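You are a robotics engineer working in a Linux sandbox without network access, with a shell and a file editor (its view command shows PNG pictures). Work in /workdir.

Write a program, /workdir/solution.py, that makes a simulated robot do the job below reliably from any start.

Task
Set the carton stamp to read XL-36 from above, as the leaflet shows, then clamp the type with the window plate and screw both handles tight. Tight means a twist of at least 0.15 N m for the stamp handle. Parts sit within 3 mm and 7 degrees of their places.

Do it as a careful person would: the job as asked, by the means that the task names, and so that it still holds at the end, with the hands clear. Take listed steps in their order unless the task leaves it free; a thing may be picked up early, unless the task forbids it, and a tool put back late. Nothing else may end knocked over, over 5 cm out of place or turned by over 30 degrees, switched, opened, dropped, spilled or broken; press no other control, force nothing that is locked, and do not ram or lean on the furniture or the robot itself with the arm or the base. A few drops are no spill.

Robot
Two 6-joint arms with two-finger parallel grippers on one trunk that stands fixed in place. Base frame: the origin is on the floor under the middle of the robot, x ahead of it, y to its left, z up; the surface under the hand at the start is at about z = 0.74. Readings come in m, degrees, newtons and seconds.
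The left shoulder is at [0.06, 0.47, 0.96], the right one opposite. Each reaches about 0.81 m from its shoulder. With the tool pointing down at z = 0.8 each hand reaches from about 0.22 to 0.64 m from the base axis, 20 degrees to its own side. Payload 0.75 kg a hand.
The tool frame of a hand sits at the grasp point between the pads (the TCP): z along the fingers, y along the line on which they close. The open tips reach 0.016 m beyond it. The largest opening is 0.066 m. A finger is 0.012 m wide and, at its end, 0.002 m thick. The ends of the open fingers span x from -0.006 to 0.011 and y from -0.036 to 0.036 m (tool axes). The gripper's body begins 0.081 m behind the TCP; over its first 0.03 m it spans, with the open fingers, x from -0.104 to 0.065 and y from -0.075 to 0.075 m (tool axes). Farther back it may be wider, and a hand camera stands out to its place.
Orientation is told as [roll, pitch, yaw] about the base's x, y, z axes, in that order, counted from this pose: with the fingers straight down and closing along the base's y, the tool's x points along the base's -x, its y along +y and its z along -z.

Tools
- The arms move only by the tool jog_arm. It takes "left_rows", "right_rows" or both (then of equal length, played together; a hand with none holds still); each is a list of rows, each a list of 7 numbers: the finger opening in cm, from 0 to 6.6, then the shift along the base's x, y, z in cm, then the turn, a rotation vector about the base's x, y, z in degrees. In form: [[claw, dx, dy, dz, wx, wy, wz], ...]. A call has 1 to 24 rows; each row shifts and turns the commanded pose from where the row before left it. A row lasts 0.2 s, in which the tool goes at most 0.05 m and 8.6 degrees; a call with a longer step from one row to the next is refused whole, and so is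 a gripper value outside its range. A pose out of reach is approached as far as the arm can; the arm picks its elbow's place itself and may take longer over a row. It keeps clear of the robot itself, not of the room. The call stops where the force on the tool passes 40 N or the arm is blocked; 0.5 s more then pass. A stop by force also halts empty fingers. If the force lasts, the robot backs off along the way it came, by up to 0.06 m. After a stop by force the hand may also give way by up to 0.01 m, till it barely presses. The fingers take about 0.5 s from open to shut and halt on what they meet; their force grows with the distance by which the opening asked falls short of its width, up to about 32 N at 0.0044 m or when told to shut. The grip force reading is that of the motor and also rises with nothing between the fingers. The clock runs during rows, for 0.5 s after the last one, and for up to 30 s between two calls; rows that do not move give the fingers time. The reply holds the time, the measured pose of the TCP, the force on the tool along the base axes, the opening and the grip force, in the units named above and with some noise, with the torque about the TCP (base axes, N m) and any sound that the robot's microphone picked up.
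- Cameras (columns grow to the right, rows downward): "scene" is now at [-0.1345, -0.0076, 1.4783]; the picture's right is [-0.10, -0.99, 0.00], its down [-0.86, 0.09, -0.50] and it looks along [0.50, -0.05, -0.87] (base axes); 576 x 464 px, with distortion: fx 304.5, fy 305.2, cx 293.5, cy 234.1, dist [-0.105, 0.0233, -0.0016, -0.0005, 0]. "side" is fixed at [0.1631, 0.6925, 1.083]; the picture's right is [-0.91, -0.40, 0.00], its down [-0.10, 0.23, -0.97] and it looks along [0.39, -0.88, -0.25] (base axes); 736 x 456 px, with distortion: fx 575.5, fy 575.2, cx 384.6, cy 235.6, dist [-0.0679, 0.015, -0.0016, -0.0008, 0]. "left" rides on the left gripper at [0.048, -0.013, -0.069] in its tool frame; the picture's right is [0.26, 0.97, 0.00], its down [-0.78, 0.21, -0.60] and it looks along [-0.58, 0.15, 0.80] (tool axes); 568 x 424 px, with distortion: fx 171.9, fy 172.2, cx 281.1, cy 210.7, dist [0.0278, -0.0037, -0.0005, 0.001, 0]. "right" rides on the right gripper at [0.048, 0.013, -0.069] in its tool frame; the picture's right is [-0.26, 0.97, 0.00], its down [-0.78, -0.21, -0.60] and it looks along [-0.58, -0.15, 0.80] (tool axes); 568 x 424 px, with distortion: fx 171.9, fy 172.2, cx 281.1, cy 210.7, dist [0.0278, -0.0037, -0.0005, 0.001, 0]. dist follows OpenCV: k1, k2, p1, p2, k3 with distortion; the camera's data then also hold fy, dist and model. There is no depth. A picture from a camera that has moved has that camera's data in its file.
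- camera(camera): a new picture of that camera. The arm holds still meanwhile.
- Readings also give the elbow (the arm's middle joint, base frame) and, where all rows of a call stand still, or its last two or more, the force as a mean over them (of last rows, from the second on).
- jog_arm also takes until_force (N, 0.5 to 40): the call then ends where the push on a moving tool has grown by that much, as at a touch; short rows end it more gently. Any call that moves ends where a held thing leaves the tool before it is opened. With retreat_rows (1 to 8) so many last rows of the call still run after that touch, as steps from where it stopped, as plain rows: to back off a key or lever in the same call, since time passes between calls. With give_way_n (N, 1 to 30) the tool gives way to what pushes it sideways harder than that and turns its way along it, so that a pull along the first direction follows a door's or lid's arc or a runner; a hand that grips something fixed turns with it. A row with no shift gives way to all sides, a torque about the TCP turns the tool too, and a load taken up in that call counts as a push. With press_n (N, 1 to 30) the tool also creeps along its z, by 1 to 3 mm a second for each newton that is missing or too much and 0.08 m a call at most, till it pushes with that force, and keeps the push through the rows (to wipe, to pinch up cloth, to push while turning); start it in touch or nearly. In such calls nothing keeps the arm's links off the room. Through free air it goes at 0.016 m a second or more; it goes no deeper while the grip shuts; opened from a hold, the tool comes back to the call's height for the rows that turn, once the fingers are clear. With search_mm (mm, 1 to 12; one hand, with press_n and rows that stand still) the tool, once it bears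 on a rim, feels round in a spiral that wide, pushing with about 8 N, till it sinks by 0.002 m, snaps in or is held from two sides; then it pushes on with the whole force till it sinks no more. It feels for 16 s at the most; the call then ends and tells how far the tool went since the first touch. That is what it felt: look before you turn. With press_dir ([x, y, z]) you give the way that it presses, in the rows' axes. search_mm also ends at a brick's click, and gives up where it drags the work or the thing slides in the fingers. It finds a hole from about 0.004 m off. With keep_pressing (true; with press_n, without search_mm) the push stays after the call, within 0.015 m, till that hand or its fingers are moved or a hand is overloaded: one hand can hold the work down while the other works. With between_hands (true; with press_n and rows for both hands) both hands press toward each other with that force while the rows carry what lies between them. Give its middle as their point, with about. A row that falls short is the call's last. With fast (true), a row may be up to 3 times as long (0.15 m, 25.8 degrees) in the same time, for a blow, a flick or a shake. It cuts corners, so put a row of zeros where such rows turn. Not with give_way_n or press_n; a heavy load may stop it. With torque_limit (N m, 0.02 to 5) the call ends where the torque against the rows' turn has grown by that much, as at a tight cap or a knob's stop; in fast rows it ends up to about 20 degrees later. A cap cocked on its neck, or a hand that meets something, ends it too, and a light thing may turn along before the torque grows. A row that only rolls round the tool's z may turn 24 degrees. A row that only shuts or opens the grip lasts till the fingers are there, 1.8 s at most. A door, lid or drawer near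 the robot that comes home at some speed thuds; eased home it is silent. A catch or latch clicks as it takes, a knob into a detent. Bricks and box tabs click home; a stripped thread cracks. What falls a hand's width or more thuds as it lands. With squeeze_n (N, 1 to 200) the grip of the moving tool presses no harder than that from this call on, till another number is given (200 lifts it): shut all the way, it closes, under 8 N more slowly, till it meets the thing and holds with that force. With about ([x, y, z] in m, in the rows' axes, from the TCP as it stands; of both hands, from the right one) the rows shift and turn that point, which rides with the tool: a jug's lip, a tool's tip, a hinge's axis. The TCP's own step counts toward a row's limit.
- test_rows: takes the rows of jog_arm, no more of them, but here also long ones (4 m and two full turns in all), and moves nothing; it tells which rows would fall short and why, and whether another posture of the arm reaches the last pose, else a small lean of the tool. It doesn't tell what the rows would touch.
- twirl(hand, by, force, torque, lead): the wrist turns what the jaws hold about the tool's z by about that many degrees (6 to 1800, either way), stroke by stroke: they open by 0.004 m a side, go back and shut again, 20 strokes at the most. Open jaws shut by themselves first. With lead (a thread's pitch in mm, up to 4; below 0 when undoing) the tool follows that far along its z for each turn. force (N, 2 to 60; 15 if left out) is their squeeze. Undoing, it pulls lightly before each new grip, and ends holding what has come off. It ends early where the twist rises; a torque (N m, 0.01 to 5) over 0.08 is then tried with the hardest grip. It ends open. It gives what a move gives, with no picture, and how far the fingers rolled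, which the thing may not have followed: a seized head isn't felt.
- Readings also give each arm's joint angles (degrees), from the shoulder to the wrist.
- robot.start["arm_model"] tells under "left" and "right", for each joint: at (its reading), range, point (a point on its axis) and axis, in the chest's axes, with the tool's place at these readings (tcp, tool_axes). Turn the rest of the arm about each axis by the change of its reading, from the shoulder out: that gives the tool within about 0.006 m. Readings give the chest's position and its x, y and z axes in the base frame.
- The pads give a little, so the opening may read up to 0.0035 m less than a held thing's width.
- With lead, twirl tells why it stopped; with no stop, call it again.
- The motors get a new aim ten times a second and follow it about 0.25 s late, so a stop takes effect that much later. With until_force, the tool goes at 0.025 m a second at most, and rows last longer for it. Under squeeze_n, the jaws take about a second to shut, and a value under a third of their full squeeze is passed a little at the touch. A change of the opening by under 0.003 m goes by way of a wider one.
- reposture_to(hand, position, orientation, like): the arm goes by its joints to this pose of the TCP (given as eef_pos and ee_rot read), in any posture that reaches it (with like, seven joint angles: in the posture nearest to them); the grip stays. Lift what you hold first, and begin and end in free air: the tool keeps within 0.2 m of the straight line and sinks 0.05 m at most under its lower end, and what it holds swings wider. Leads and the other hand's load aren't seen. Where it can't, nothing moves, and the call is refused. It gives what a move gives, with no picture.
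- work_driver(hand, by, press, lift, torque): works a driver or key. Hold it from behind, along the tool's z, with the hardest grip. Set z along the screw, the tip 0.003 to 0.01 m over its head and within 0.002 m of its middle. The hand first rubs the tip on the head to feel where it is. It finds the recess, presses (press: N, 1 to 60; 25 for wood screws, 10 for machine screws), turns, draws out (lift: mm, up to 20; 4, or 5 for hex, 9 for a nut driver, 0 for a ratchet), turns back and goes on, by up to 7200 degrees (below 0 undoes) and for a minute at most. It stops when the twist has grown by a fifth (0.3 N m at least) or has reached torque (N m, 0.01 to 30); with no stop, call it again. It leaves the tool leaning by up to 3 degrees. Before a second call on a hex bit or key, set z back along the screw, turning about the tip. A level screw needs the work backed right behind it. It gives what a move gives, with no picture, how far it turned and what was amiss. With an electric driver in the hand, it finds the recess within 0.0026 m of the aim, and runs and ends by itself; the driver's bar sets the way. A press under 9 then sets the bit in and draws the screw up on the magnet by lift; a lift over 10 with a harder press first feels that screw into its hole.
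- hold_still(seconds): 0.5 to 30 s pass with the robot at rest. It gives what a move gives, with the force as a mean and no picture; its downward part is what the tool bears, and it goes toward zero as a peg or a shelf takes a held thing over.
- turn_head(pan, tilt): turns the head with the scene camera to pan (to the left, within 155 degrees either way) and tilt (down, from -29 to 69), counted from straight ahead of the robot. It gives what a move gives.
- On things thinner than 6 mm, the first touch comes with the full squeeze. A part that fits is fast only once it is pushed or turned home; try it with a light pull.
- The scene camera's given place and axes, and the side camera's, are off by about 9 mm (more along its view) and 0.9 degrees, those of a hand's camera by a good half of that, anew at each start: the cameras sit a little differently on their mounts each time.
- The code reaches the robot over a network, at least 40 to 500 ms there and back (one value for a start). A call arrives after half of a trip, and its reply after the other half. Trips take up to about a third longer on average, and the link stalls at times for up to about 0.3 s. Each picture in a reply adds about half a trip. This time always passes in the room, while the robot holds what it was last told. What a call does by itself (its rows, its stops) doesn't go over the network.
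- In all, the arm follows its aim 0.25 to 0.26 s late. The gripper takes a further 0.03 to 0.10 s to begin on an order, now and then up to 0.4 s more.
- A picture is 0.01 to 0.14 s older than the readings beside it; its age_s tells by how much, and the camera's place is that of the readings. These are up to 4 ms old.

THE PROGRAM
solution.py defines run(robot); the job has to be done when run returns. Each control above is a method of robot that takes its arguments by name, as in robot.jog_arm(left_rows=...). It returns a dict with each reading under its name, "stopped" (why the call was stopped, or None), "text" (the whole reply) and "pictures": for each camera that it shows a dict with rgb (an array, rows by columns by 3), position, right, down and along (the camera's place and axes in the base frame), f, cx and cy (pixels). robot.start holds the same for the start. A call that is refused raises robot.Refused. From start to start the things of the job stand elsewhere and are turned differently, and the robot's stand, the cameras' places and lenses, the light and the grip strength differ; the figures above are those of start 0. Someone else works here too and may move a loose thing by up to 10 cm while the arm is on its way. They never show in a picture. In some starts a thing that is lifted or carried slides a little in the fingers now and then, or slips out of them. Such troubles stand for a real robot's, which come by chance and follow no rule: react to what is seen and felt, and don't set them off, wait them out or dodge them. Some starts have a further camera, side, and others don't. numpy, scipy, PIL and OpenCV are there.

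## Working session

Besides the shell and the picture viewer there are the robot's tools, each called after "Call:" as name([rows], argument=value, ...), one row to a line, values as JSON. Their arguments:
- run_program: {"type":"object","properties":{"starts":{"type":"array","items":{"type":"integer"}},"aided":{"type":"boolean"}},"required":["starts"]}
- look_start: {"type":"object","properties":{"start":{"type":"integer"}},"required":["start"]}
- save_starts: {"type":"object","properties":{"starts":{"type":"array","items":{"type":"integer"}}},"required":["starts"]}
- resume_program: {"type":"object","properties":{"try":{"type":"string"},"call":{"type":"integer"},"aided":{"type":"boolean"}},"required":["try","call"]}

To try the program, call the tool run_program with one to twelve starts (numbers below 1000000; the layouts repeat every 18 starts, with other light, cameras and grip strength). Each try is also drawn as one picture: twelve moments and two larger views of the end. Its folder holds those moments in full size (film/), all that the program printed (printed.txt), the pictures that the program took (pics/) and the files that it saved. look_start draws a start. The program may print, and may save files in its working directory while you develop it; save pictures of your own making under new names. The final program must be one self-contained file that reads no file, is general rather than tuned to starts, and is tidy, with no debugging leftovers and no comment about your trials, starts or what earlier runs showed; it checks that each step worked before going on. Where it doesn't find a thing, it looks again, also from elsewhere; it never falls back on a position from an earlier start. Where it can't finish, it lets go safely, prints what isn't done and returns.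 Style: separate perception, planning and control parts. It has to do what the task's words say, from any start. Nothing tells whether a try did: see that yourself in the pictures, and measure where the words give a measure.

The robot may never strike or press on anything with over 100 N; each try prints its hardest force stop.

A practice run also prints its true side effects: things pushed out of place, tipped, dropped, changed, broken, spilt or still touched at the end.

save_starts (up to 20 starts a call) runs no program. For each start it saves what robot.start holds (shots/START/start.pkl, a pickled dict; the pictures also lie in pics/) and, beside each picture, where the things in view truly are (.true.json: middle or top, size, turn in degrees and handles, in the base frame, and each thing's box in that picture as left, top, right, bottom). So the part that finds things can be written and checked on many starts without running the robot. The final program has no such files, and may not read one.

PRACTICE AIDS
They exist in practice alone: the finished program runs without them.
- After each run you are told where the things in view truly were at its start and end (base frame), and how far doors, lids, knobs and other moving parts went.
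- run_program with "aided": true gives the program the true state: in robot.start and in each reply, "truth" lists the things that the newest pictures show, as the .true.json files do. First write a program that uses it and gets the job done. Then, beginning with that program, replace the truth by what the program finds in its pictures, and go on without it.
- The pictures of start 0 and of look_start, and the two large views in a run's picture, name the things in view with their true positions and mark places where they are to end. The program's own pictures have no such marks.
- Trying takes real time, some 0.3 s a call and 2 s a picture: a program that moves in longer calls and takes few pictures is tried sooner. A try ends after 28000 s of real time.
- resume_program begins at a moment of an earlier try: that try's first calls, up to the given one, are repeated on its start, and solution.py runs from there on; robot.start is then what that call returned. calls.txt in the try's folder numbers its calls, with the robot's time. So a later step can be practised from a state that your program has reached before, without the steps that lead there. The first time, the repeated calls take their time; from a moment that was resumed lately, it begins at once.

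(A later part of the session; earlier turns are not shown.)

```bash
cd /workdir && cat src/e_motion.py src/g_control.py dev/rec.py dev/dbg.py dev/x1.py
```

```text
# ======================================================================================
# Planning: reach, clearance, viewpoints and routes
# ======================================================================================

LOWEST_JOINTS = np.array([-120, -60, 28, -165, 12, -168]) * DEG
HIGHEST_JOINTS = np.array([120, 69, 150, 165, 123, 168]) * DEG
TRAVEL_HEIGHT = 66 * MM
DOWN = spin(Y, np.pi)


def leaning(azimuth, tilt, roll):
    """The tool pointing down with its wrist leaning to the azimuth; roll 0 puts its camera low."""
    return spin(Z, azimuth + np.pi) @ spin(Y, -tilt) @ DOWN @ spin(Z, roll)


def strain(joints):
    """How awkward postures are: 0 when easy, 1 at a joint's limit, infinite beyond."""
    room = np.minimum(joints - LOWEST_JOINTS, HIGHEST_JOINTS - joints)
    easy = np.array([10, 8, 18, 20, 15, 15]) * DEG
    return np.where(room.min(-1) < 0, np.inf, (np.clip(1 - room / easy, 0, 1) ** 2).max(-1))


def effort(start, joints):
    """Roughly the seconds that it takes to go from one posture to others."""
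    return (abs(joints - start) * (3.5, 3.5, 2, 1.6, 1.6, 1.6)).max(-1)


def nearby(solids, points, margin):
    """The solids that may come within the margin of the points."""
    corners = np.array(list(itertools.product(*zip(points.min(0), points.max(0)))))
    heights = corners @ solids[..., :3].reshape(-1, 3).T + solids[..., 3].ravel()
    return solids[heights.min(0).reshape(solids.shape[:2]).max(-1) < margin]


def clearance(solids, points, margins=0.0, enough=0.025):
    """The smallest gap between the solids and points with margins round them."""
    margins, smallest = np.broadcast_to(margins, len(points)), enough
    low = points[:, 2] < TRAVEL_HEIGHT
    for chosen in (low, ~low):
        near = nearby(solids, points[chosen], enough) if chosen.any() else ()
        if len(near):
            smallest = min(smallest, (distances(near, points[chosen]).min(-1) - margins[chosen]).min())
    return smallest


def viewpoint(arm, solids, target, distance, sideways=None):
    """A tool pose from which the hand's camera sees the target well; or None.

    The camera looks down at it or, given a level direction, aslant from that side.
    """
    azimuths, tilts, rolls, ranges = np.array(list(itertools.product(
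        np.arange(0, 360, 20) * DEG, np.arange(5, 66, 12) * DEG, np.arange(0, 360, 30) * DEG,
        distance * np.array([1, 1.25, 1.6])))).T
    tools = leaning(azimuths, tilts, rolls)
    sight = tools[:, :3, :3] @ unit(np.array([-0.12, -0.05 * arm.chain.sign, 1]))
    tools[:, :3, 3] = target - sight * ranges[:, None] - tools[:, :3, :3] @ arm.calibration.mount[:3, 3]
    joints = arm.calibration.joints(tools)
    wanted = -Z if sideways is None else -unit(sideways + Z)
    costs = (3 * strain(joints) + 0.5 * effort(arm.joints, joints) + 25 * (1 - sight @ wanted)
             + 8 * (ranges / distance - 1))
    skin = arm.hand.skin(WIDEST_OPENING)
    for index in np.argsort(costs)[:300]:
        points = carry(tools[index], skin)
        if (np.isfinite(costs[index]) and points[:, 2].min() > TRAVEL_HEIGHT - 6 * MM
                and clearance(solids, points) > 0.02):
            return tools[index]
    return None


def straight(arm, start, goal, point=np.zeros(3)):
    """Postures that take a point of the tool along a line while the tool turns evenly."""
    pivot = carry(start, point)
    step = gap(goal, start, pivot)
    count = 2 + int(max(np.linalg.norm(step[:3]) / (5 * MM), np.linalg.norm(step[3:]) / (2 * DEG)))
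    return arm.calibration.joints(np.array([nudge(start, share * step, pivot)
                                            for share in np.linspace(0, 1, count)]))


def route(arm, solids, goal, load):
    """Postures that lift the hand and its load (points in the tool frame), cross over, go down."""
    skin = np.vstack([arm.hand.skin(WIDEST_OPENING), load])

    def raised(joints, height):
        tools = arm.calibration.tool(joints)
        lowest = carry(tools, skin)[..., 2].min(-1)
        lifted = arm.calibration.joints(shift(np.maximum(height - lowest, 0)[..., None] * Z) @ tools)
        return np.clip(joints + wrap(lifted - joints), LOWEST_JOINTS - 4 * DEG, HIGHEST_JOINTS + 2 * DEG)

    end = arm.calibration.joints(goal)
    for height, drawn_in in itertools.product(TRAVEL_HEIGHT + np.array([0, 0.045, 0.09]), (0, 1, 2)):
        first, last = raised(arm.joints, height), raised(end, height)
        shares = np.linspace(0, 1, 6 + int(8 * effort(first, last)))[:, None]
        bow = drawn_in * np.sin(np.pi * shares) * np.array([0, -14, 18, 0, 0, 0]) * DEG
        across = raised(first + shares * (last - first) + bow, height)
        gaps = [clearance(solids, carry(tool, skin)) for tool in arm.calibration.tool(across)]
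        if min(gaps) >= min(12 * MM, gaps[0] - MM, gaps[-1] - MM):
            return np.vstack([straight(arm, arm.tool, arm.calibration.tool(first)), across,
                              straight(arm, arm.calibration.tool(last), goal)])
    raise Trouble(f"no clear way for the {arm.name} hand")


def paced(chain, path, speed):
    """One posture to a row along the path, with a gentle start and stop."""
    tools = chain.tool(path)
    shifts = np.linalg.norm(np.diff(tools[:, :3, 3], axis=0), axis=1)
    turns = Rotation.from_matrix(tools[1:, :3, :3] @ np.swapaxes(tools[:-1, :3, :3], 1, 2)).magnitude()
    progress = np.r_[0, np.cumsum(np.maximum(shifts / (0.2 * speed), turns / (7.6 * DEG)) + 1e-9)]
    count = int(np.ceil(progress[-1] + 0.9))
    paces = np.minimum(np.minimum(np.arange(count), np.arange(count)[::-1]) * 0.5 + 0.5, 1)
    marks = np.cumsum(paces) / paces.sum() * progress[-1]
    return np.array([np.interp(marks, progress, joint) for joint in path.T]).T
# ======================================================================================
# Control: the soft arms
# ======================================================================================

class Arm:
    """Moves one arm, making up for the sag and the friction of its joints."""

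    SAG = np.array([0, 0.15, 0.15, 0.55, 0.55, 0]) * DEG
    FRICTION = np.array([0.06, 0.15, 0.34, 0.12, 0.12, 0.1]) * DEG
    FRICTION_PER_LOAD = np.array([0, 0.085, 0, 0, 0, 0]) * DEG
    EASE = np.array([1, 0.65, 0.7, 1, 1, 1])
    ROWS_PER_CALL = 24

    def __init__(self, robot, name):
        self.robot, self.name = robot, name
        sign = 1 if name == "right" else -1
        self.chain, self.hand = Chain(sign), Hand(sign)
        start = robot.start
        self.shoulder = shift(np.round(start["chest position"], 3) + start["arm_model"][name]["point"][1])
        self.mount = invert(self._tool_read(start)) @ View(start["pictures"][name]).stated
        self.calibration = self.command = None
        self.lean, self.bias = np.zeros(6), np.zeros(6)
        self.aperture = WIDEST_OPENING
        self._read(start)

    def _tool_read(self, reply):
        tool = shift(reply[f"{self.name}_eef_pos"])
        tool[:3, :3] = Rotation.from_euler("xyz", reply[f"{self.name}_ee_rot"], degrees=True).as_matrix()
        return tool @ DOWN

    def _read(self, reply):
        self.joints = self.chain.joints(invert(self.shoulder) @ self._tool_read(reply))
        self.opening = reply[f"{self.name}_width"]
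        self.reply = reply

    @property
    def tool(self):
        return self.calibration.tool(self.joints)

    def _friction(self, joints):
        return self.FRICTION + self.FRICTION_PER_LOAD * abs(self.chain.loads(joints))

    def _aim(self, joints, lean):
        """The command, in the base frame, under which the joints come to rest at these angles."""
        aim = joints + self.bias - self.SAG * self.chain.loads(joints) + lean * self._friction(joints)
        return self.shoulder @ self.chain.tool(aim)

    def reposture(self, joints):
        """Goes to the posture in free air; afterwards the command is known again."""
        self.bias, self.lean = np.zeros(6), np.zeros(6)
        self.command = self._aim(joints, self.lean)
        orientation = Rotation.from_matrix((self.command @ DOWN)[:3, :3]).as_euler("xyz", degrees=True)
        self._read(self.robot.reposture_to(
            hand=self.name, position=self.command[:3, 3].tolist(), orientation=orientation.tolist(),
            like=np.insert(joints / DEG, 2, 0).tolist()))

    def _send(self, aims, **options):
        """Takes the command through the aims, a row each; tells why it stopped early, if so."""
        rows = []
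        for aim in aims:
            step = gap(aim, self.command) / spreads(10, 1)
            count = 1 + int(max(np.linalg.norm(step[:3]) / 4.9, np.linalg.norm(step[3:]) / 8.5))
            rows += [[100 * self.aperture] + (step / count).tolist()] * count
            self.command = aim
        for first in range(0, len(rows), self.ROWS_PER_CALL):
            self._read(self.robot.jog_arm(
                **{f"{self.name}_rows": rows[first:first + self.ROWS_PER_CALL]}, **options))
            if self.reply["stopped"]:
                return self.reply["stopped"]
        return None

    def follow(self, postures, free=True, **options):
        """Goes through the postures, a row each. In free air it learns from what is left over."""
        motions = np.diff(np.vstack([self.joints, postures]), axis=0)
        leans = []
        for motion in motions:
            self.lean = np.where(abs(motion) > 0.005 * DEG, np.sign(motion), self.lean)
            leans.append(self.lean)
        self.lean = np.clip(self.lean, -self.EASE, self.EASE)
        stopped = self._send(self._aim(np.vstack([self.joints, postures, postures[-1], postures[-1]]),
                                       np.array([leans[0]] + leans + [leans[-1], self.lean])), **options)
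        if free and not stopped:
            self.bias += np.clip(postures[-1] - self.joints, -DEG, DEG)
        return stopped

    def glide(self, goal, speed=0.1, **options):
        """Goes to the goal in a straight line."""
        return self.follow(paced(self.chain, straight(self, self.tool, goal), speed), **options)

    def travel(self, path, speed=0.2):
        self.bias *= 0.5
        return self.follow(paced(self.chain, path, speed))

    def settle(self, goal, point, spread, rounds=6):
        """Creeps up on the goal until the pose at a point of the tool is within the spread.

        The stiffer joints move only when that is worth their uncertainty.
        """
        for _ in range(rounds):
            miss = gap(goal, self.tool, carry(self.tool, point)) / spread
            if abs(miss).max() <= 1:
                return True
            slope = self.calibration.jacobian(self.joints, point) / spread[:, None]
            options = []
            for used in itertools.product((0, 1), repeat=3):
                step = np.linalg.lstsq(slope * (used + (1, 1, 1)), miss, rcond=1e-6)[0] * (used + (1, 1, 1))
                doubt = (step != 0) * (0.03 * DEG + 0.25 * self._friction(self.joints) * (step * self.lean <= 0))
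                options.append((((slope @ step - miss) ** 2).sum() + ((slope * doubt) ** 2).sum(), tuple(step)))
            if self.follow((self.joints + min(options)[1])[None]):
                return False
        return abs(gap(goal, self.tool, carry(self.tool, point)) / spread).max() <= 1

    def grip(self, aperture, **options):
        """Opens or shuts the fingers with the arm at rest."""
        self.aperture = aperture
        return self._send([self.command], **options)

    def picture(self):
        """A view from the hand's camera with the fingers marked; the joints are read from it."""
        view = View(self.robot.camera(camera=self.name)["pictures"][self.name])
        joints = self.chain.joints(invert(self.shoulder) @ view.stated @ invert(self.mount))
        self.bias += self.joints - joints
        self.joints = joints
        return view
import pickle as _pickle, time as _time
class Recorder:
    def __init__(s,robot):
        s._r=robot; s.start=robot.start; s.Refused=robot.Refused; s.f=open('log.pkl','wb'); _pickle.dump(robot.start,s.f); s.n=0; s.truth={}; s.last=robot.start; s._t(robot.start)
    def _t(s,r):
        if r.get('truth'): s.truth=r['truth']
    def __getattr__(s,name):
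        def call(**k):
            try: r=getattr(s._r,name)(**k)
            except s._r.Refused as e:
                _pickle.dump((name,k,{'refused':str(e)}),s.f); s.f.flush(); raise
            s.n+=1; _pickle.dump((name,k,r),s.f); s.f.flush(); s._t(r)
            if 'time' in r: s.last=r
            return r
        return call
import sys; sys.path.insert(0,'/workdir/dev')
import pickle, time
from core import *
import core
np.set_printoptions(precision=2,suppress=True,linewidth=200)
def canvas(v,z=2,gamma=0.75): return cv2.resize((255*(v.image[...,::-1]/255)**gamma).astype(np.uint8),None,fx=z,fy=z,interpolation=cv2.INTER_CUBIC)
def overlay(im,v,shape,pose,z=2,col=(0,255,0),screens=()):
    eye=carry(invert(pose),v.eye); o=shape.outline(eye); o=o[~screened(shape.solids,eye,o.points)]; P=carry(pose,o.points); P=P[v.shows(P)]; P=P[~screened(screens,v.eye,P)]
    for u in (v.project(P)+.5)*z-.5: cv2.circle(im,tuple(int(round(a*8)) for a in u),5,col,-1,cv2.LINE_AA,3)
    return im
def sheet(ims,n,path='/workdir/tmp/a.png',scale=1):
    h=max(i.shape[0] for i in ims); w=max(i.shape[1] for i in ims); ims=[cv2.copyMakeBorder(i,0,h-i.shape[0],0,w-i.shape[1],0) for i in ims]
    ims+= [0*ims[0]]*((-len(ims))%n); o=np.vstack([np.hstack(ims[i:i+n]) for i in range(0,len(ims),n)])
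    cv2.imwrite(path,o if scale==1 else cv2.resize(o,None,fx=scale,fy=scale,interpolation=cv2.INTER_AREA))
def tool_read(r,h):
    T=shift(r[h+'_eef_pos']); T[:3,:3]=Rotation.from_euler('xyz',r[h+'_ee_rot'],degrees=True).as_matrix()@np.diag([-1.,1,-1]); return T
def load(run):
    import glob
    f=open(glob.glob(f'/workdir/runs/{run}*/log.pkl')[0],'rb'); out=[]
    try:
        while True: out.append(pickle.load(f))
    except (EOFError,pickle.UnpicklingError): pass
    return out[0],out[1:]
np.set_printoptions(precision=2,suppress=True,linewidth=200)
def look(arm):
    v=arm.picture(); c=arm.calibration
    if c.seen_mount is None: c.learn_mount(v,arm.opening)
    v.cover([carry(invert(c.mount),p) for p in arm.hand.fingers(arm.opening)])
    before=c.tool(arm.joints)@c.mount; ok=c.locate(v,arm.joints,())
    return v,ok,gap(v.pose,before)/spreads(1,1)
def run(robot):
    robot=Recorder(robot); arms={n:Arm(robot,n) for n in('left','right')}
    for a in arms.values(): a.reposture(np.array([5,-10,105,0,85,5])*DEG)
    robot.turn_head(pan=0,tilt=50)
    v=View(robot.camera(camera='scene')['pictures']['scene']); B=find_board(v)
    S=np.concatenate([BOARD.solids,BOARD.surroundings]); none=np.zeros((0,3))
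    for a in arms.values(): a.calibration=Calibration(a.chain,invert(B)@a.shoulder,a.mount)
    a=arms['right']
    for tgt,d in (((0,0,0),.26),((-.06,-.15,0),.18),((0,.05,0),.17),((-.08,0,0),.16)):
        a.travel(route(a,S,viewpoint(a,S,np.array(tgt),d),none)); print(look(a)[1:],robot.last['time'])
    rng=np.random.default_rng(0); pt=np.array([4,0,35])*MM
    for i in range(8):
        G=shift([0,rng.uniform(-.04,.04),.085])@leaning(-90*DEG,30*DEG,np.pi*(i>3))
        a.glide(shift([0,0,.04])@G) if i!=0 and i!=4 else a.travel(route(a,S,shift([0,0,.04])@G,none))
        e=lambda:gap(G,a.tool,carry(a.tool,pt))/spreads(1,1)
        a.glide(G); print('glide',e(),'bias',a.bias/DEG)
        for k in range(7):
            if a.settle(G,pt,spreads((.25,.25,.5),.7),1): break
            print('   ',e())
        print('  ok',e(),k); print('  look',look(a)[2],e())
    print(robot.last['time'],a.calibration.errors[:6]/DEG,a.calibration.errors[12:15]/MM)
```

View /workdir/start0/pics/000_scene.png

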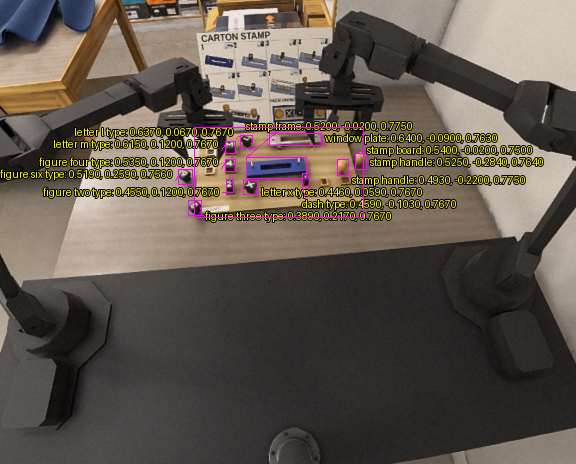

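```bash
cd /workdir && cat tmp/lay.py && python tmp/lay.py | cut -c1-260 && cat dev/x2.py tmp/an6.py tmp/an8.py
```

```text
import pickle,json,glob,numpy as np
for s in range(18):
    T={}
    for f in glob.glob(f'/workdir/shots/{s}/pics/*.true.json'):
        d=json.load(open(f))
        L=d if isinstance(d,list) else d.get('things',d)
        for t in L:
            T[(t['name'],tuple(t['centre']))]=t
    print('start',s,'side' if glob.glob(f'/workdir/shots/{s}/pics/*side*') else '')
    for k,t in sorted(T.items()):
        n=t['name']
        if any(a in n for a in('two','four',' m ','board','plate','leaflet')): continue
        print('   ',n.replace('figure ','').replace('letter ','').replace(' type','').replace('stamp ',''),t['centre'],t.get('yaw'),t.get('tilt',''),end=';')
    print()
start 0 side
    dash [0.459, -0.103, 0.767] 97.0 0;    six [0.519, 0.259, 0.756] 48.0 0;    three [0.389, 0.217, 0.767] 41.0 0;    l [0.637, 0.067, 0.767] -38.0 0;    x [0.446, 0.059, 0.767] 155.0 0;    frame [0.52, -0.02, 0.775] -90.0 0;    handle [0.493, -0.22, 0.775] 1
start 1 side
    dash [0.389, -0.121, 0.767] -47.0 0;    six [0.409, 0.173, 0.767] 100.0 0;    three [0.46, 0.225, 0.756] -32.0 0;    l [0.647, 0.207, 0.756] -127.0 0;    x [0.4, -0.032, 0.767] 131.0 0;    frame [0.52, -0.07, 0.775] -90.0 0;    handle [0.292, -0.239, 0.755
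start 2 side
    dash [0.357, -0.116, 0.756] -45.0 0;    six [0.385, 0.15, 0.756] -85.0 0;    three [0.658, 0.15, 0.756] 171.0 0;    l [0.415, -0.145, 0.767] 13.0 0;    x [0.389, -0.068, 0.767] 73.0 0;    frame [0.52, -0.12, 0.775] -90.0 0;    handle [0.383, 0.009, 0.775] 
start 3 side
    dash [0.444, -0.289, 0.767] -84.0 0;    six [0.469, 0.154, 0.756] 143.0 0;    three [0.677, -0.064, 0.767] 77.0 0;    l [0.389, -0.074, 0.767] -51.0 0;    x [0.573, -0.419, 0.756] 123.0 0;    frame [0.52, -0.12, 0.775] -90.0 0;    handle [0.393, -0.323, 0.
start 4 side
    dash [0.528, -0.182, 0.767] 112.0 0;    six [0.414, 0.047, 0.767] -83.0 0;    three [0.361, 0.217, 0.756] -159.0 0;    l [0.42, -0.081, 0.767] 45.0 0;    x [0.421, -0.261, 0.767] -139.0 0;    frame [0.52, -0.02, 0.775] -90.0 0;    handle [0.483, -0.309, 0.
start 5 side
    dash [0.467, -0.316, 0.746] 37.0 90;    six [0.41, 0.058, 0.767] 68.0 0;    three [0.397, 0.138, 0.767] -105.0 0;    l [0.47, 0.242, 0.756] -50.0 0;    x [0.427, -0.112, 0.767] -63.0 0;    frame [0.52, -0.02, 0.775] -90.0 0;    handle [0.365, -0.121, 0.764
start 6 side
    dash [0.495, -0.28, 0.756] -93.0 0;    six [0.403, 0.096, 0.767] 35.0 0;    three [0.366, 0.222, 0.756] 89.0 0;    l [0.591, 0.275, 0.756] -175.0 0;    x [0.582, -0.024, 0.767] 140.0 0;    frame [0.52, -0.02, 0.775] -90.0 0;    handle [0.362, -0.238, 0.764
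start 7 side
    dash [0.623, -0.355, 0.746] -9.0 90;    six [0.386, 0.042, 0.767] -141.0 0;    three [0.486, 0.226, 0.756] 115.0 0;    l [0.356, -0.084, 0.756] -123.0 0;    x [0.587, -0.139, 0.767] -35.0 0;    frame [0.52, -0.07, 0.775] -90.0 0;    handle [0.254, -0.329, 
start 8 side
    dash [0.394, -0.217, 0.767] 135.0 0;    six [0.576, 0.198, 0.767] 120.0 0;    three [0.666, 0.04, 0.767] 170.0 0;    l [0.647, 0.268, 0.749] 173.0 90;    x [0.345, -0.116, 0.754] -109.0 68;    frame [0.52, -0.02, 0.775] -90.0 0;    handle [0.429, 0.01, 0.7
start 9 side
    dash [0.444, -0.284, 0.756] -158.0 0;    six [0.405, 0.245, 0.756] 157.0 0;    three [0.552, 0.223, 0.767] -147.0 0;    l [0.641, 0.053, 0.767] -176.0 0;    x [0.502, -0.18, 0.767] -14.0 0;    frame [0.52, -0.02, 0.775] -90.0 0;    handle [0.389, -0.098, 0
start 10 side
    dash [0.62, 0.051, 0.767] -6.0 0;    six [0.421, -0.079, 0.767] -62.0 0;    three [0.458, 0.026, 0.767] -47.0 0;    l [0.456, 0.272, 0.749] 22.0 90;    x [0.39, -0.16, 0.767] 85.0 0;    frame [0.52, -0.02, 0.775] -90.0 0;    handle [0.472, -0.316, 0.764] -
start 11 side
    dash [0.365, 0.069, 0.756] -93.0 0;    six [0.412, 0.172, 0.767] -136.0 0;    three [0.557, 0.222, 0.767] -68.0 0;    l [0.471, 0.216, 0.767] 72.0 0;    x [0.481, -0.25, 0.767] 61.0 0;    frame [0.52, -0.02, 0.775] -90.0 0;    handle [0.366, -0.217, 0.764]
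start 12 side
    dash [0.555, -0.14, 0.767] -139.0 0;    six [0.442, 0.249, 0.756] 93.0 0;    three [0.383, 0.061, 0.767] 178.0 0;    l [0.449, -0.04, 0.767] 103.0 0;    x [0.365, -0.121, 0.756] 149.0 0;    frame [0.52, -0.02, 0.775] -90.0 0;    handle [0.425, 0.01, 0.775]
start 13 side
    dash [0.577, -0.309, 0.767] 59.0 0;    six [0.389, 0.076, 0.767] -55.0 0;    three [0.363, 0.135, 0.756] -105.0 0;    l [0.42, 0.205, 0.756] 28.0 0;    x [0.35, -0.172, 0.754] 114.0 68;    frame [0.52, -0.07, 0.775] -90.0 0;    handle [0.424, -0.026, 0.775
start 14 side
    dash [0.415, -0.059, 0.767] -126.0 0;    six [0.463, 0.255, 0.754] 172.0 68;    three [0.359, 0.103, 0.756] -86.0 0;    l [0.608, 0.059, 0.767] -93.0 0;    x [0.516, -0.313, 0.756] 90.0 0;    frame [0.52, -0.02, 0.775] -90.0 0;    handle [0.39, -0.293, 0.7
start 15 side
    dash [0.476, -0.312, 0.756] -111.0 0;    six [0.486, 0.214, 0.767] -161.0 0;    three [0.58, -0.034, 0.767] 168.0 0;    l [0.684, 0.25, 0.756] 6.0 0;    x [0.517, -0.262, 0.767] 116.0 0;    frame [0.52, -0.02, 0.775] -90.0 0;    handle [0.262, -0.113, 0.75
start 16 side
    dash [0.575, -0.276, 0.756] 68.0 0;    six [0.424, 0.24, 0.756] 93.0 0;    three [0.56, 0.278, 0.756] 178.0 0;    l [0.588, 0.06, 0.767] -114.0 0;    x [0.419, -0.081, 0.767] 77.0 0;    frame [0.52, -0.02, 0.775] -90.0 0;    handle [0.418, -0.029, 0.775] 1
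start 17 side
    dash [0.406, -0.207, 0.767] 70.0 0;    six [0.718, 0.203, 0.754] 129.0 68;    three [0.488, 0.21, 0.756] -58.0 0;    l [0.386, 0.153, 0.767] -34.0 0;    x [0.469, -0.238, 0.767] -105.0 0;    frame [0.52, -0.07, 0.775] -90.0 0;    handle [0.361, -0.037, 0.7
np.set_printoptions(precision=2,suppress=True,linewidth=200)
def run(robot):
    robot=Recorder(robot); arms={n:Arm(robot,n) for n in('left','right')}
    arms['left'].reposture(np.array([5,-10,105,0,85,5])*DEG); a=arms['right']
    q=a.chain.joints(invert(a.shoulder)@shift([.52,-.03,.85])@leaning(-90*DEG,28*DEG,0))
    a.reposture(a.chain.joints(invert(a.shoulder)@shift([.45,-.1,.95])@leaning(-90*DEG,28*DEG,0))); a.reposture(q)
    c=a.chain.joints(invert(a.shoulder)@a.command); A=lambda c:a.shoulder@a.chain.tool(c); E=np.eye(6)*DEG
    for kick in (0,1):
        for d in (.1*E[5],.1*E[4],.04*E[0],.12*E[2],.25*np.array([0,.5,-1,0,.5,0])*DEG):
            for s in [1]*10+[-1]*13:
                c=c+s*d; a._send(([A(c+.5*E[1])] if kick else [])+[A(c)]*(1 if kick else 2))
import sys; sys.path.insert(0,'/workdir/dev')
from dbg import *
np.set_printoptions(formatter={'float':lambda x:f'{x:6.2f}'})
st,log=load(sys.argv[1]); ch=Chain(1); sh=shift([.06,-.47,.96]); pq=None; pc=None
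for i,(n,k,r) in enumerate(log):
    if n=='reposture_to' and k['hand']=='right':
        C=shift(k['position']); C[:3,:3]=Rotation.from_euler('xyz',k['orientation'],degrees=True).as_matrix(); C=C@DOWN
    if n=='jog_arm' and 'right_rows' in k:
        for row in k['right_rows']: C=nudge(C,np.array(row[1:])*spreads(10,1))
        q=ch.joints(invert(sh)@tool_read(r,'right')); qc=ch.joints(invert(sh)@C); u=(qc-q)/DEG+ch.loads(q)*[0,.15,.15,.55,.55,0]
        if pq is not None and int(sys.argv[2])<=i<int(sys.argv[3]): print(i,'%2d'%len(k['right_rows']),'dc',(qc-pc)/DEG,'dq',(q-pq)/DEG,'u',u,'q12',q[1:3]/DEG,r['stopped'] or '',[a for a in r if 'reach' in a] or '')
        pq,pc=q,qc
import sys; sys.path.insert(0,'/workdir/dev')
from dbg import *
np.set_printoptions(formatter={'float':lambda x:f'{x:7.2f}'})
st,log=load(sys.argv[1]); T0=None
for i,(n,k,r) in enumerate(log):
    if n=='reposture_to' and k['hand']=='right':
        C=shift(k['position']); C[:3,:3]=Rotation.from_euler('xyz',k['orientation'],degrees=True).as_matrix(); C=C@DOWN
    if n=='jog_arm' and 'right_rows' in k:
        for row in k['right_rows']: C=nudge(C,np.array(row[1:])*spreads(10,1))
        T=tool_read(r,'right')
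        if T0 is None: T0,C0=T,C
        if int(sys.argv[2])<=i<int(sys.argv[3]): print(i,'cmd',gap(C,C0)/spreads(1,1),'read',gap(T,T0)/spreads(1,1),np.array(r['right_joint angles'])[[0,1,3,4,5,6]])
```

```bash
cd /workdir && python tmp/an8.py 012 3 27 && echo && python tmp/an8.py 012 118 142 && echo && python tmp/an8.py 012 164 188
```

```text
3 cmd [  -0.00   -0.00    0.00    0.00    0.00    0.00] read [   0.00   -0.00    0.00    0.00    0.00    0.00] [  36.90   54.80   44.80   24.60   64.20  -60.80]
4 cmd [  -0.00   -0.00   -0.00    0.00    0.05   -0.09] read [   0.10    0.10    0.00    0.00    0.00    0.00] [  36.90   54.80   44.70   24.60   64.30  -60.80]
5 cmd [  -0.00    0.00   -0.00    0.00    0.10   -0.17] read [   0.10    0.10   -0.10    0.00    0.00    0.00] [  36.90   54.80   44.70   24.60   64.20  -60.80]
6 cmd [   0.00    0.00   -0.00    0.01    0.15   -0.26] read [   0.20    0.10   -0.20   -0.00    0.09   -0.25] [  36.90   54.80   44.80   24.50   64.20  -60.50]
7 cmd [   0.00    0.00   -0.00    0.01    0.20   -0.35] read [   0.20    0.10   -0.30   -0.00    0.09   -0.25] [  36.90   54.80   44.80   24.60   64.20  -60.50]
8 cmd [  -0.00    0.00   -0.00    0.01    0.25   -0.44] read [   0.10    0.10   -0.50    0.00    0.09   -0.35] [  36.90   54.80   44.80   24.60   64.20  -60.50]
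9 cmd [   0.00    0.00   -0.00    0.01    0.29   -0.52] read [   0.10    0.10   -0.60    0.00    0.09   -0.35] [  36.90   54.80   44.80   24.60   64.20  -60.50]
10 cmd [   0.00    0.00   -0.00    0.02    0.34   -0.61] read [   0.40    0.30   -0.90   -0.00    0.18   -0.30] [  36.90   54.80   44.80   24.60   64.20  -60.50]
11 cmd [   0.00    0.00   -0.00    0.02    0.39   -0.70] read [   0.40    0.30   -1.00    0.00    0.35   -0.61] [  36.90   54.80   44.80   24.60   64.20  -60.10]
12 cmd [   0.00    0.00   -0.00    0.02    0.44   -0.78] read [   0.40    0.30   -1.10    0.00    0.35   -0.61] [  36.90   54.80   44.80   24.60   64.10  -60.10]
13 cmd [   0.00    0.00   -0.00    0.02    0.39   -0.70] read [   0.30    0.30   -1.30    0.00    0.35   -0.61] [  36.90   54.90   44.80   24.60   64.10  -60.10]
14 cmd [   0.00    0.00   -0.00    0.02    0.34   -0.61] read [   0.30    0.30   -1.40    0.00    0.35   -0.61] [  36.90   54.90   44.80   24.60   64.10  -60.10]
15 cmd [   0.00    0.00   -0.00    0.01    0.29   -0.52] read [   0.00    0.10   -1.60    0.00    0.35   -0.61] [  36.90   54.90   44.80   24.60   64.10  -60.10]
16 cmd [   0.00    0.00   -0.00    0.01    0.25   -0.44] read [   0.50    0.30   -1.60    0.10    0.18   -0.70] [  36.90   54.90   44.90   24.60   63.90  -60.10]
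17 cmd [   0.00    0.00   -0.00    0.01    0.20   -0.35] read [   0.50    0.20   -1.80    0.10    0.18   -0.70] [  36.90   54.90   44.90   24.60   63.90  -60.10]
18 cmd [   0.00    0.00   -0.00    0.01    0.15   -0.26] read [   0.40    0.20   -2.00    0.10    0.26   -0.66] [  36.90   54.90   44.90   24.60   63.90  -60.10]
19 cmd [   0.00    0.00   -0.00    0.00    0.10   -0.17] read [   0.20    0.40   -2.10    0.00    0.09   -0.35] [  36.90   54.90   45.00   24.60   63.90  -60.50]
20 cmd [  -0.00    0.00   -0.00    0.00    0.05   -0.09] read [   0.10    0.30   -2.30    0.00    0.09   -0.35] [  36.90   54.90   45.00   24.60   63.90  -60.50]
21 cmd [  -0.00    0.00   -0.00   -0.00    0.00    0.00] read [   0.10    0.30   -2.40    0.00    0.09   -0.35] [  36.90   54.90   45.00   24.60   63.90  -60.50]
22 cmd [   0.00    0.00   -0.00   -0.00   -0.05    0.09] read [   0.00    0.30   -2.60    0.00    0.09   -0.35] [  36.90   54.90   45.00   24.60   63.90  -60.50]
23 cmd [   0.00    0.00   -0.00   -0.00   -0.10    0.17] read [   0.00    0.20   -2.70    0.00   -0.09   -0.05] [  36.90   54.90   45.00   24.60   63.90  -61.00]
24 cmd [   0.00    0.00   -0.00   -0.01   -0.15    0.26] read [   0.00    0.20   -2.70    0.00   -0.09   -0.05] [  36.90   54.90   45.00   24.60   63.90  -61.00]
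25 cmd [   0.00    0.00   -0.00   -0.01   -0.20    0.35] read [  -0.30    0.10   -2.80    0.00    0.00    0.00] [  36.90   54.90   44.90   24.60   64.00  -61.00]
26 cmd [  -0.30   -0.15   -0.09   -0.06   -0.12    0.39] read [  -0.30    0.10   -2.80   -0.00    0.00    0.10] [  36.90   54.90   45.00   24.60   64.00  -61.00]

118 cmd [   2.25   -0.53    2.35    0.32   -0.65   -0.14] read [   0.20   -1.00  -10.20   -0.40    0.26   -0.06] [  36.90   55.50   45.10   24.50   63.60  -61.00]
119 cmd [   2.25   -0.53    2.35    0.32   -0.60   -0.23] read [   0.20   -0.90  -11.30   -0.20    0.18   -0.21] [  36.90   55.50   45.50   24.70   63.20  -61.10]
120 cmd [   2.25   -0.53    2.35    0.32   -0.55   -0.31] read [  -0.70   -1.40  -11.40   -0.40    0.44   -0.06] [  36.90   55.50   45.50   24.70   63.50  -61.10]
121 cmd [   2.25   -0.53    2.35    0.32   -0.50   -0.40] read [  -0.10   -1.50  -10.90   -0.40    0.44   -0.46] [  36.90   55.40   45.40   24.50   63.40  -60.70]
122 cmd [   2.25   -0.53    2.35    0.33   -0.45   -0.49] read [   0.80   -0.70   -9.30   -0.20    0.26   -0.56] [  36.90   55.40   45.20   24.50   63.40  -60.60]
123 cmd [   2.25   -0.53    2.35    0.33   -0.40   -0.57] read [  -0.20   -1.50  -11.50   -0.40    0.35   -0.41] [  36.90   55.40   45.50   24.50   63.30  -60.80]
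124 cmd [   2.25   -0.53    2.35    0.33   -0.36   -0.66] read [   0.20   -1.30  -11.30   -0.30    0.18   -0.51] [  36.90   55.40   45.60   24.50   63.10  -60.80]
125 cmd [   2.25   -0.53    2.35    0.34   -0.31   -0.75] read [   0.60   -0.70   -8.10   -0.30    0.53   -0.92] [  36.90   55.40   44.90   24.50   63.70  -60.10]
126 cmd [   2.25   -0.53    2.35    0.34   -0.26   -0.84] read [   0.80   -0.50   -7.90   -0.20    0.44   -0.86] [  36.90   55.40   44.90   24.50   63.70  -60.20]
127 cmd [   2.25   -0.53    2.35    0.34   -0.21   -0.92] read [   0.60   -1.00   -8.80   -0.30    0.44   -0.86] [  36.90   55.40   45.10   24.50   63.60  -60.20]
128 cmd [   2.25   -0.53    2.35    0.34   -0.26   -0.84] read [  -0.30   -1.70  -10.90   -0.40    0.53   -0.72] [  36.90   55.40   45.50   24.50   63.40  -60.40]
129 cmd [   2.25   -0.53    2.35    0.34   -0.31   -0.75] read [   1.00   -0.70   -7.70   -0.20    0.35   -0.81] [  36.90   55.40   45.00   24.50   63.60  -60.30]
130 cmd [   2.25   -0.53    2.35    0.33   -0.36   -0.66] read [   1.20   -0.60   -7.50   -0.20    0.27   -0.86] [  36.90   55.40   45.00   24.50   63.50  -60.20]
131 cmd [   2.25   -0.53    2.35    0.33   -0.40   -0.57] read [   1.50   -0.60   -8.70   -0.10    0.09   -0.65] [  36.90   55.40   45.20   24.50   63.20  -60.60]
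132 cmd [   2.25   -0.53    2.35    0.33   -0.45   -0.49] read [   1.00   -0.70   -8.00   -0.10    0.26   -0.66] [  36.90   55.40   45.10   24.60   63.40  -60.50]
133 cmd [   2.25   -0.53    2.35    0.32   -0.50   -0.40] read [   1.20   -0.50   -7.70   -0.10    0.18   -0.51] [  36.90   55.40   45.00   24.60   63.50  -60.60]
134 cmd [   2.25   -0.53    2.35    0.32   -0.55   -0.31] read [   0.90   -0.60   -8.90   -0.10    0.18   -0.51] [  36.90   55.30   45.30   24.60   63.30  -60.70]
135 cmd [   2.25   -0.53    2.35    0.32   -0.60   -0.23] read [   1.00   -0.60   -8.80   -0.10    0.00   -0.50] [  36.90   55.30   45.30   24.60   63.20  -60.90]
136 cmd [   2.25   -0.53    2.35    0.32   -0.65   -0.14] read [   0.30   -1.30  -10.10   -0.30    0.18   -0.31] [  36.90   55.30   45.60   24.60   63.20  -61.00]
137 cmd [   2.25   -0.53    2.35    0.31   -0.70   -0.05] read [   0.20   -1.30   -9.90   -0.30    0.18   -0.21] [  36.90   55.30   45.60   24.60   63.20  -61.10]
138 cmd [   2.25   -0.53    2.35    0.31   -0.75    0.03] read [   0.20   -1.00   -8.50   -0.20    0.09    0.15] [  36.90   55.30   45.30   24.60   63.50  -61.30]
139 cmd [   2.25   -0.53    2.35    0.31   -0.80    0.12] read [  -0.10   -1.20   -9.30   -0.20   -0.09    0.45] [  36.90   55.30   45.50   24.60   63.40  -61.80]
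140 cmd [   2.25   -0.53    2.35    0.30   -0.85    0.21] read [   0.10   -1.00   -8.70   -0.20   -0.18    0.41] [  36.90   55.30   45.40   24.70   63.50  -61.80]
141 cmd [   1.95   -0.68    2.25    0.26   -0.77    0.25] read [   0.60   -0.80   -8.00   -0.10   -0.26    0.36] [  36.90   55.20   45.40   24.70   63.30  -61.80]

164 cmd [   2.85    0.23    2.63    0.45   -1.08    0.12] read [   3.20    1.30   -2.10    0.41   -0.87    0.12] [  36.90   55.20   44.60   24.70   63.30  -61.40]
165 cmd [   2.54    0.55    2.63    0.45   -1.08    0.16] read [   2.40    0.30   -4.20    0.20   -0.53    0.11] [  36.90   55.20   44.90   24.60   63.40  -61.40]
166 cmd [   2.23    0.88    2.63    0.45   -1.08    0.20] read [   2.20    0.60   -3.90    0.20   -0.53    0.01] [  36.90   55.20   44.80   24.60   63.50  -61.20]
167 cmd [   1.92    1.20    2.63    0.45   -1.08    0.24] read [   1.50    1.40   -4.20    0.20   -0.53    0.01] [  37.00   55.20   44.90   24.60   63.30  -61.20]
168 cmd [   1.61    1.53    2.63    0.45   -1.08    0.28] read [   1.80    1.80   -4.00    0.30   -0.70    0.02] [  37.00   55.20   44.90   24.60   63.20  -61.20]
169 cmd [   1.30    1.85    2.63    0.45   -1.08    0.32] read [   0.90    1.70   -5.50    0.10   -0.53    0.01] [  37.10   55.20   45.10   24.60   63.10  -61.20]
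170 cmd [   0.99    2.18    2.63    0.45   -1.08    0.36] read [   0.40    1.10   -7.30    0.00   -0.44    0.06] [  37.10   55.10   45.50   24.60   62.90  -61.40]
171 cmd [   0.68    2.50    2.63    0.45   -1.08    0.40] read [   0.70    2.70   -4.00    0.20   -0.61    0.07] [  37.10   55.20   44.90   24.60   63.20  -61.20]
172 cmd [   0.37    2.82    2.63    0.45   -1.08    0.44] read [   0.90    3.00   -3.40    0.31   -0.61    0.37] [  37.10   55.10   44.80   24.70   63.30  -61.40]
173 cmd [   0.06    3.15    2.63    0.45   -1.08    0.48] read [   0.50    2.80   -3.40    0.20   -0.53    0.21] [  37.10   55.10   44.80   24.60   63.40  -61.20]
174 cmd [   0.37    2.82    2.63    0.45   -1.08    0.44] read [  -0.80    2.20   -4.70    0.10   -0.44    0.56] [  37.20   55.10   44.90   24.60   63.50  -61.50]
175 cmd [   0.68    2.50    2.63    0.45   -1.08    0.40] read [  -0.20    3.20   -4.00    0.31   -0.61    0.47] [  37.20   55.10   45.00   24.80   63.20  -61.50]
176 cmd [   0.99    2.18    2.63    0.45   -1.08    0.36] read [  -0.80    2.60   -5.70    0.21   -0.53    0.51] [  37.20   55.10   45.30   24.70   63.10  -61.70]
177 cmd [   1.30    1.85    2.63    0.45   -1.08    0.32] read [  -0.00    2.50   -5.00    0.21   -0.70    0.52] [  37.20   55.10   45.20   24.60   63.10  -61.60]
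178 cmd [   1.61    1.53    2.63    0.45   -1.08    0.28] read [   0.10    2.50   -5.50    0.21   -0.70    0.42] [  37.20   55.10   45.30   24.60   62.90  -61.60]
179 cmd [   1.92    1.20    2.63    0.45   -1.08    0.24] read [  -0.40    2.00   -6.60    0.11   -0.70    0.62] [  37.20   55.10   45.50   24.60   62.90  -61.80]
180 cmd [   2.23    0.88    2.63    0.45   -1.08    0.20] read [  -0.50    2.00   -7.00    0.10   -0.53    0.31] [  37.20   55.10   45.60   24.70   62.90  -61.60]
181 cmd [   2.54    0.55    2.63    0.45   -1.08    0.16] read [  -0.70    1.90   -6.90    0.10   -0.44    0.26] [  37.20   55.10   45.50   24.70   62.90  -61.50]
182 cmd [   2.85    0.23    2.63    0.45   -1.08    0.12] read [  -0.30    2.10   -5.50    0.20   -0.53    0.21] [  37.10   55.10   45.30   24.70   63.10  -61.40]
183 cmd [   3.16   -0.10    2.63    0.45   -1.08    0.08] read [   0.20    2.50   -4.70    0.21   -0.61    0.27] [  37.10   55.10   45.10   24.70   63.10  -61.50]
184 cmd [   3.47   -0.43    2.63    0.45   -1.08    0.04] read [   1.00    1.30   -4.70    0.21   -0.61    0.27] [  37.00   55.10   45.10   24.70   63.20  -61.50]
185 cmd [   3.78   -0.75    2.63    0.45   -1.08    0.00] read [   0.90    1.30   -4.70    0.20   -0.53    0.31] [  37.00   55.10   45.10   24.70   63.20  -61.60]
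186 cmd [   4.09   -1.08    2.63    0.45   -1.08   -0.04] read [   2.60    1.50   -4.80    0.41   -0.88   -0.18] [  37.00   55.10   45.20   24.70   62.60  -61.40]
187 cmd [   3.72   -1.35    1.87    0.38   -0.98   -0.04] read [   0.80    0.20   -7.00    0.00   -0.35   -0.09] [  36.90   55.10   45.50   24.60   63.00  -61.30]
```

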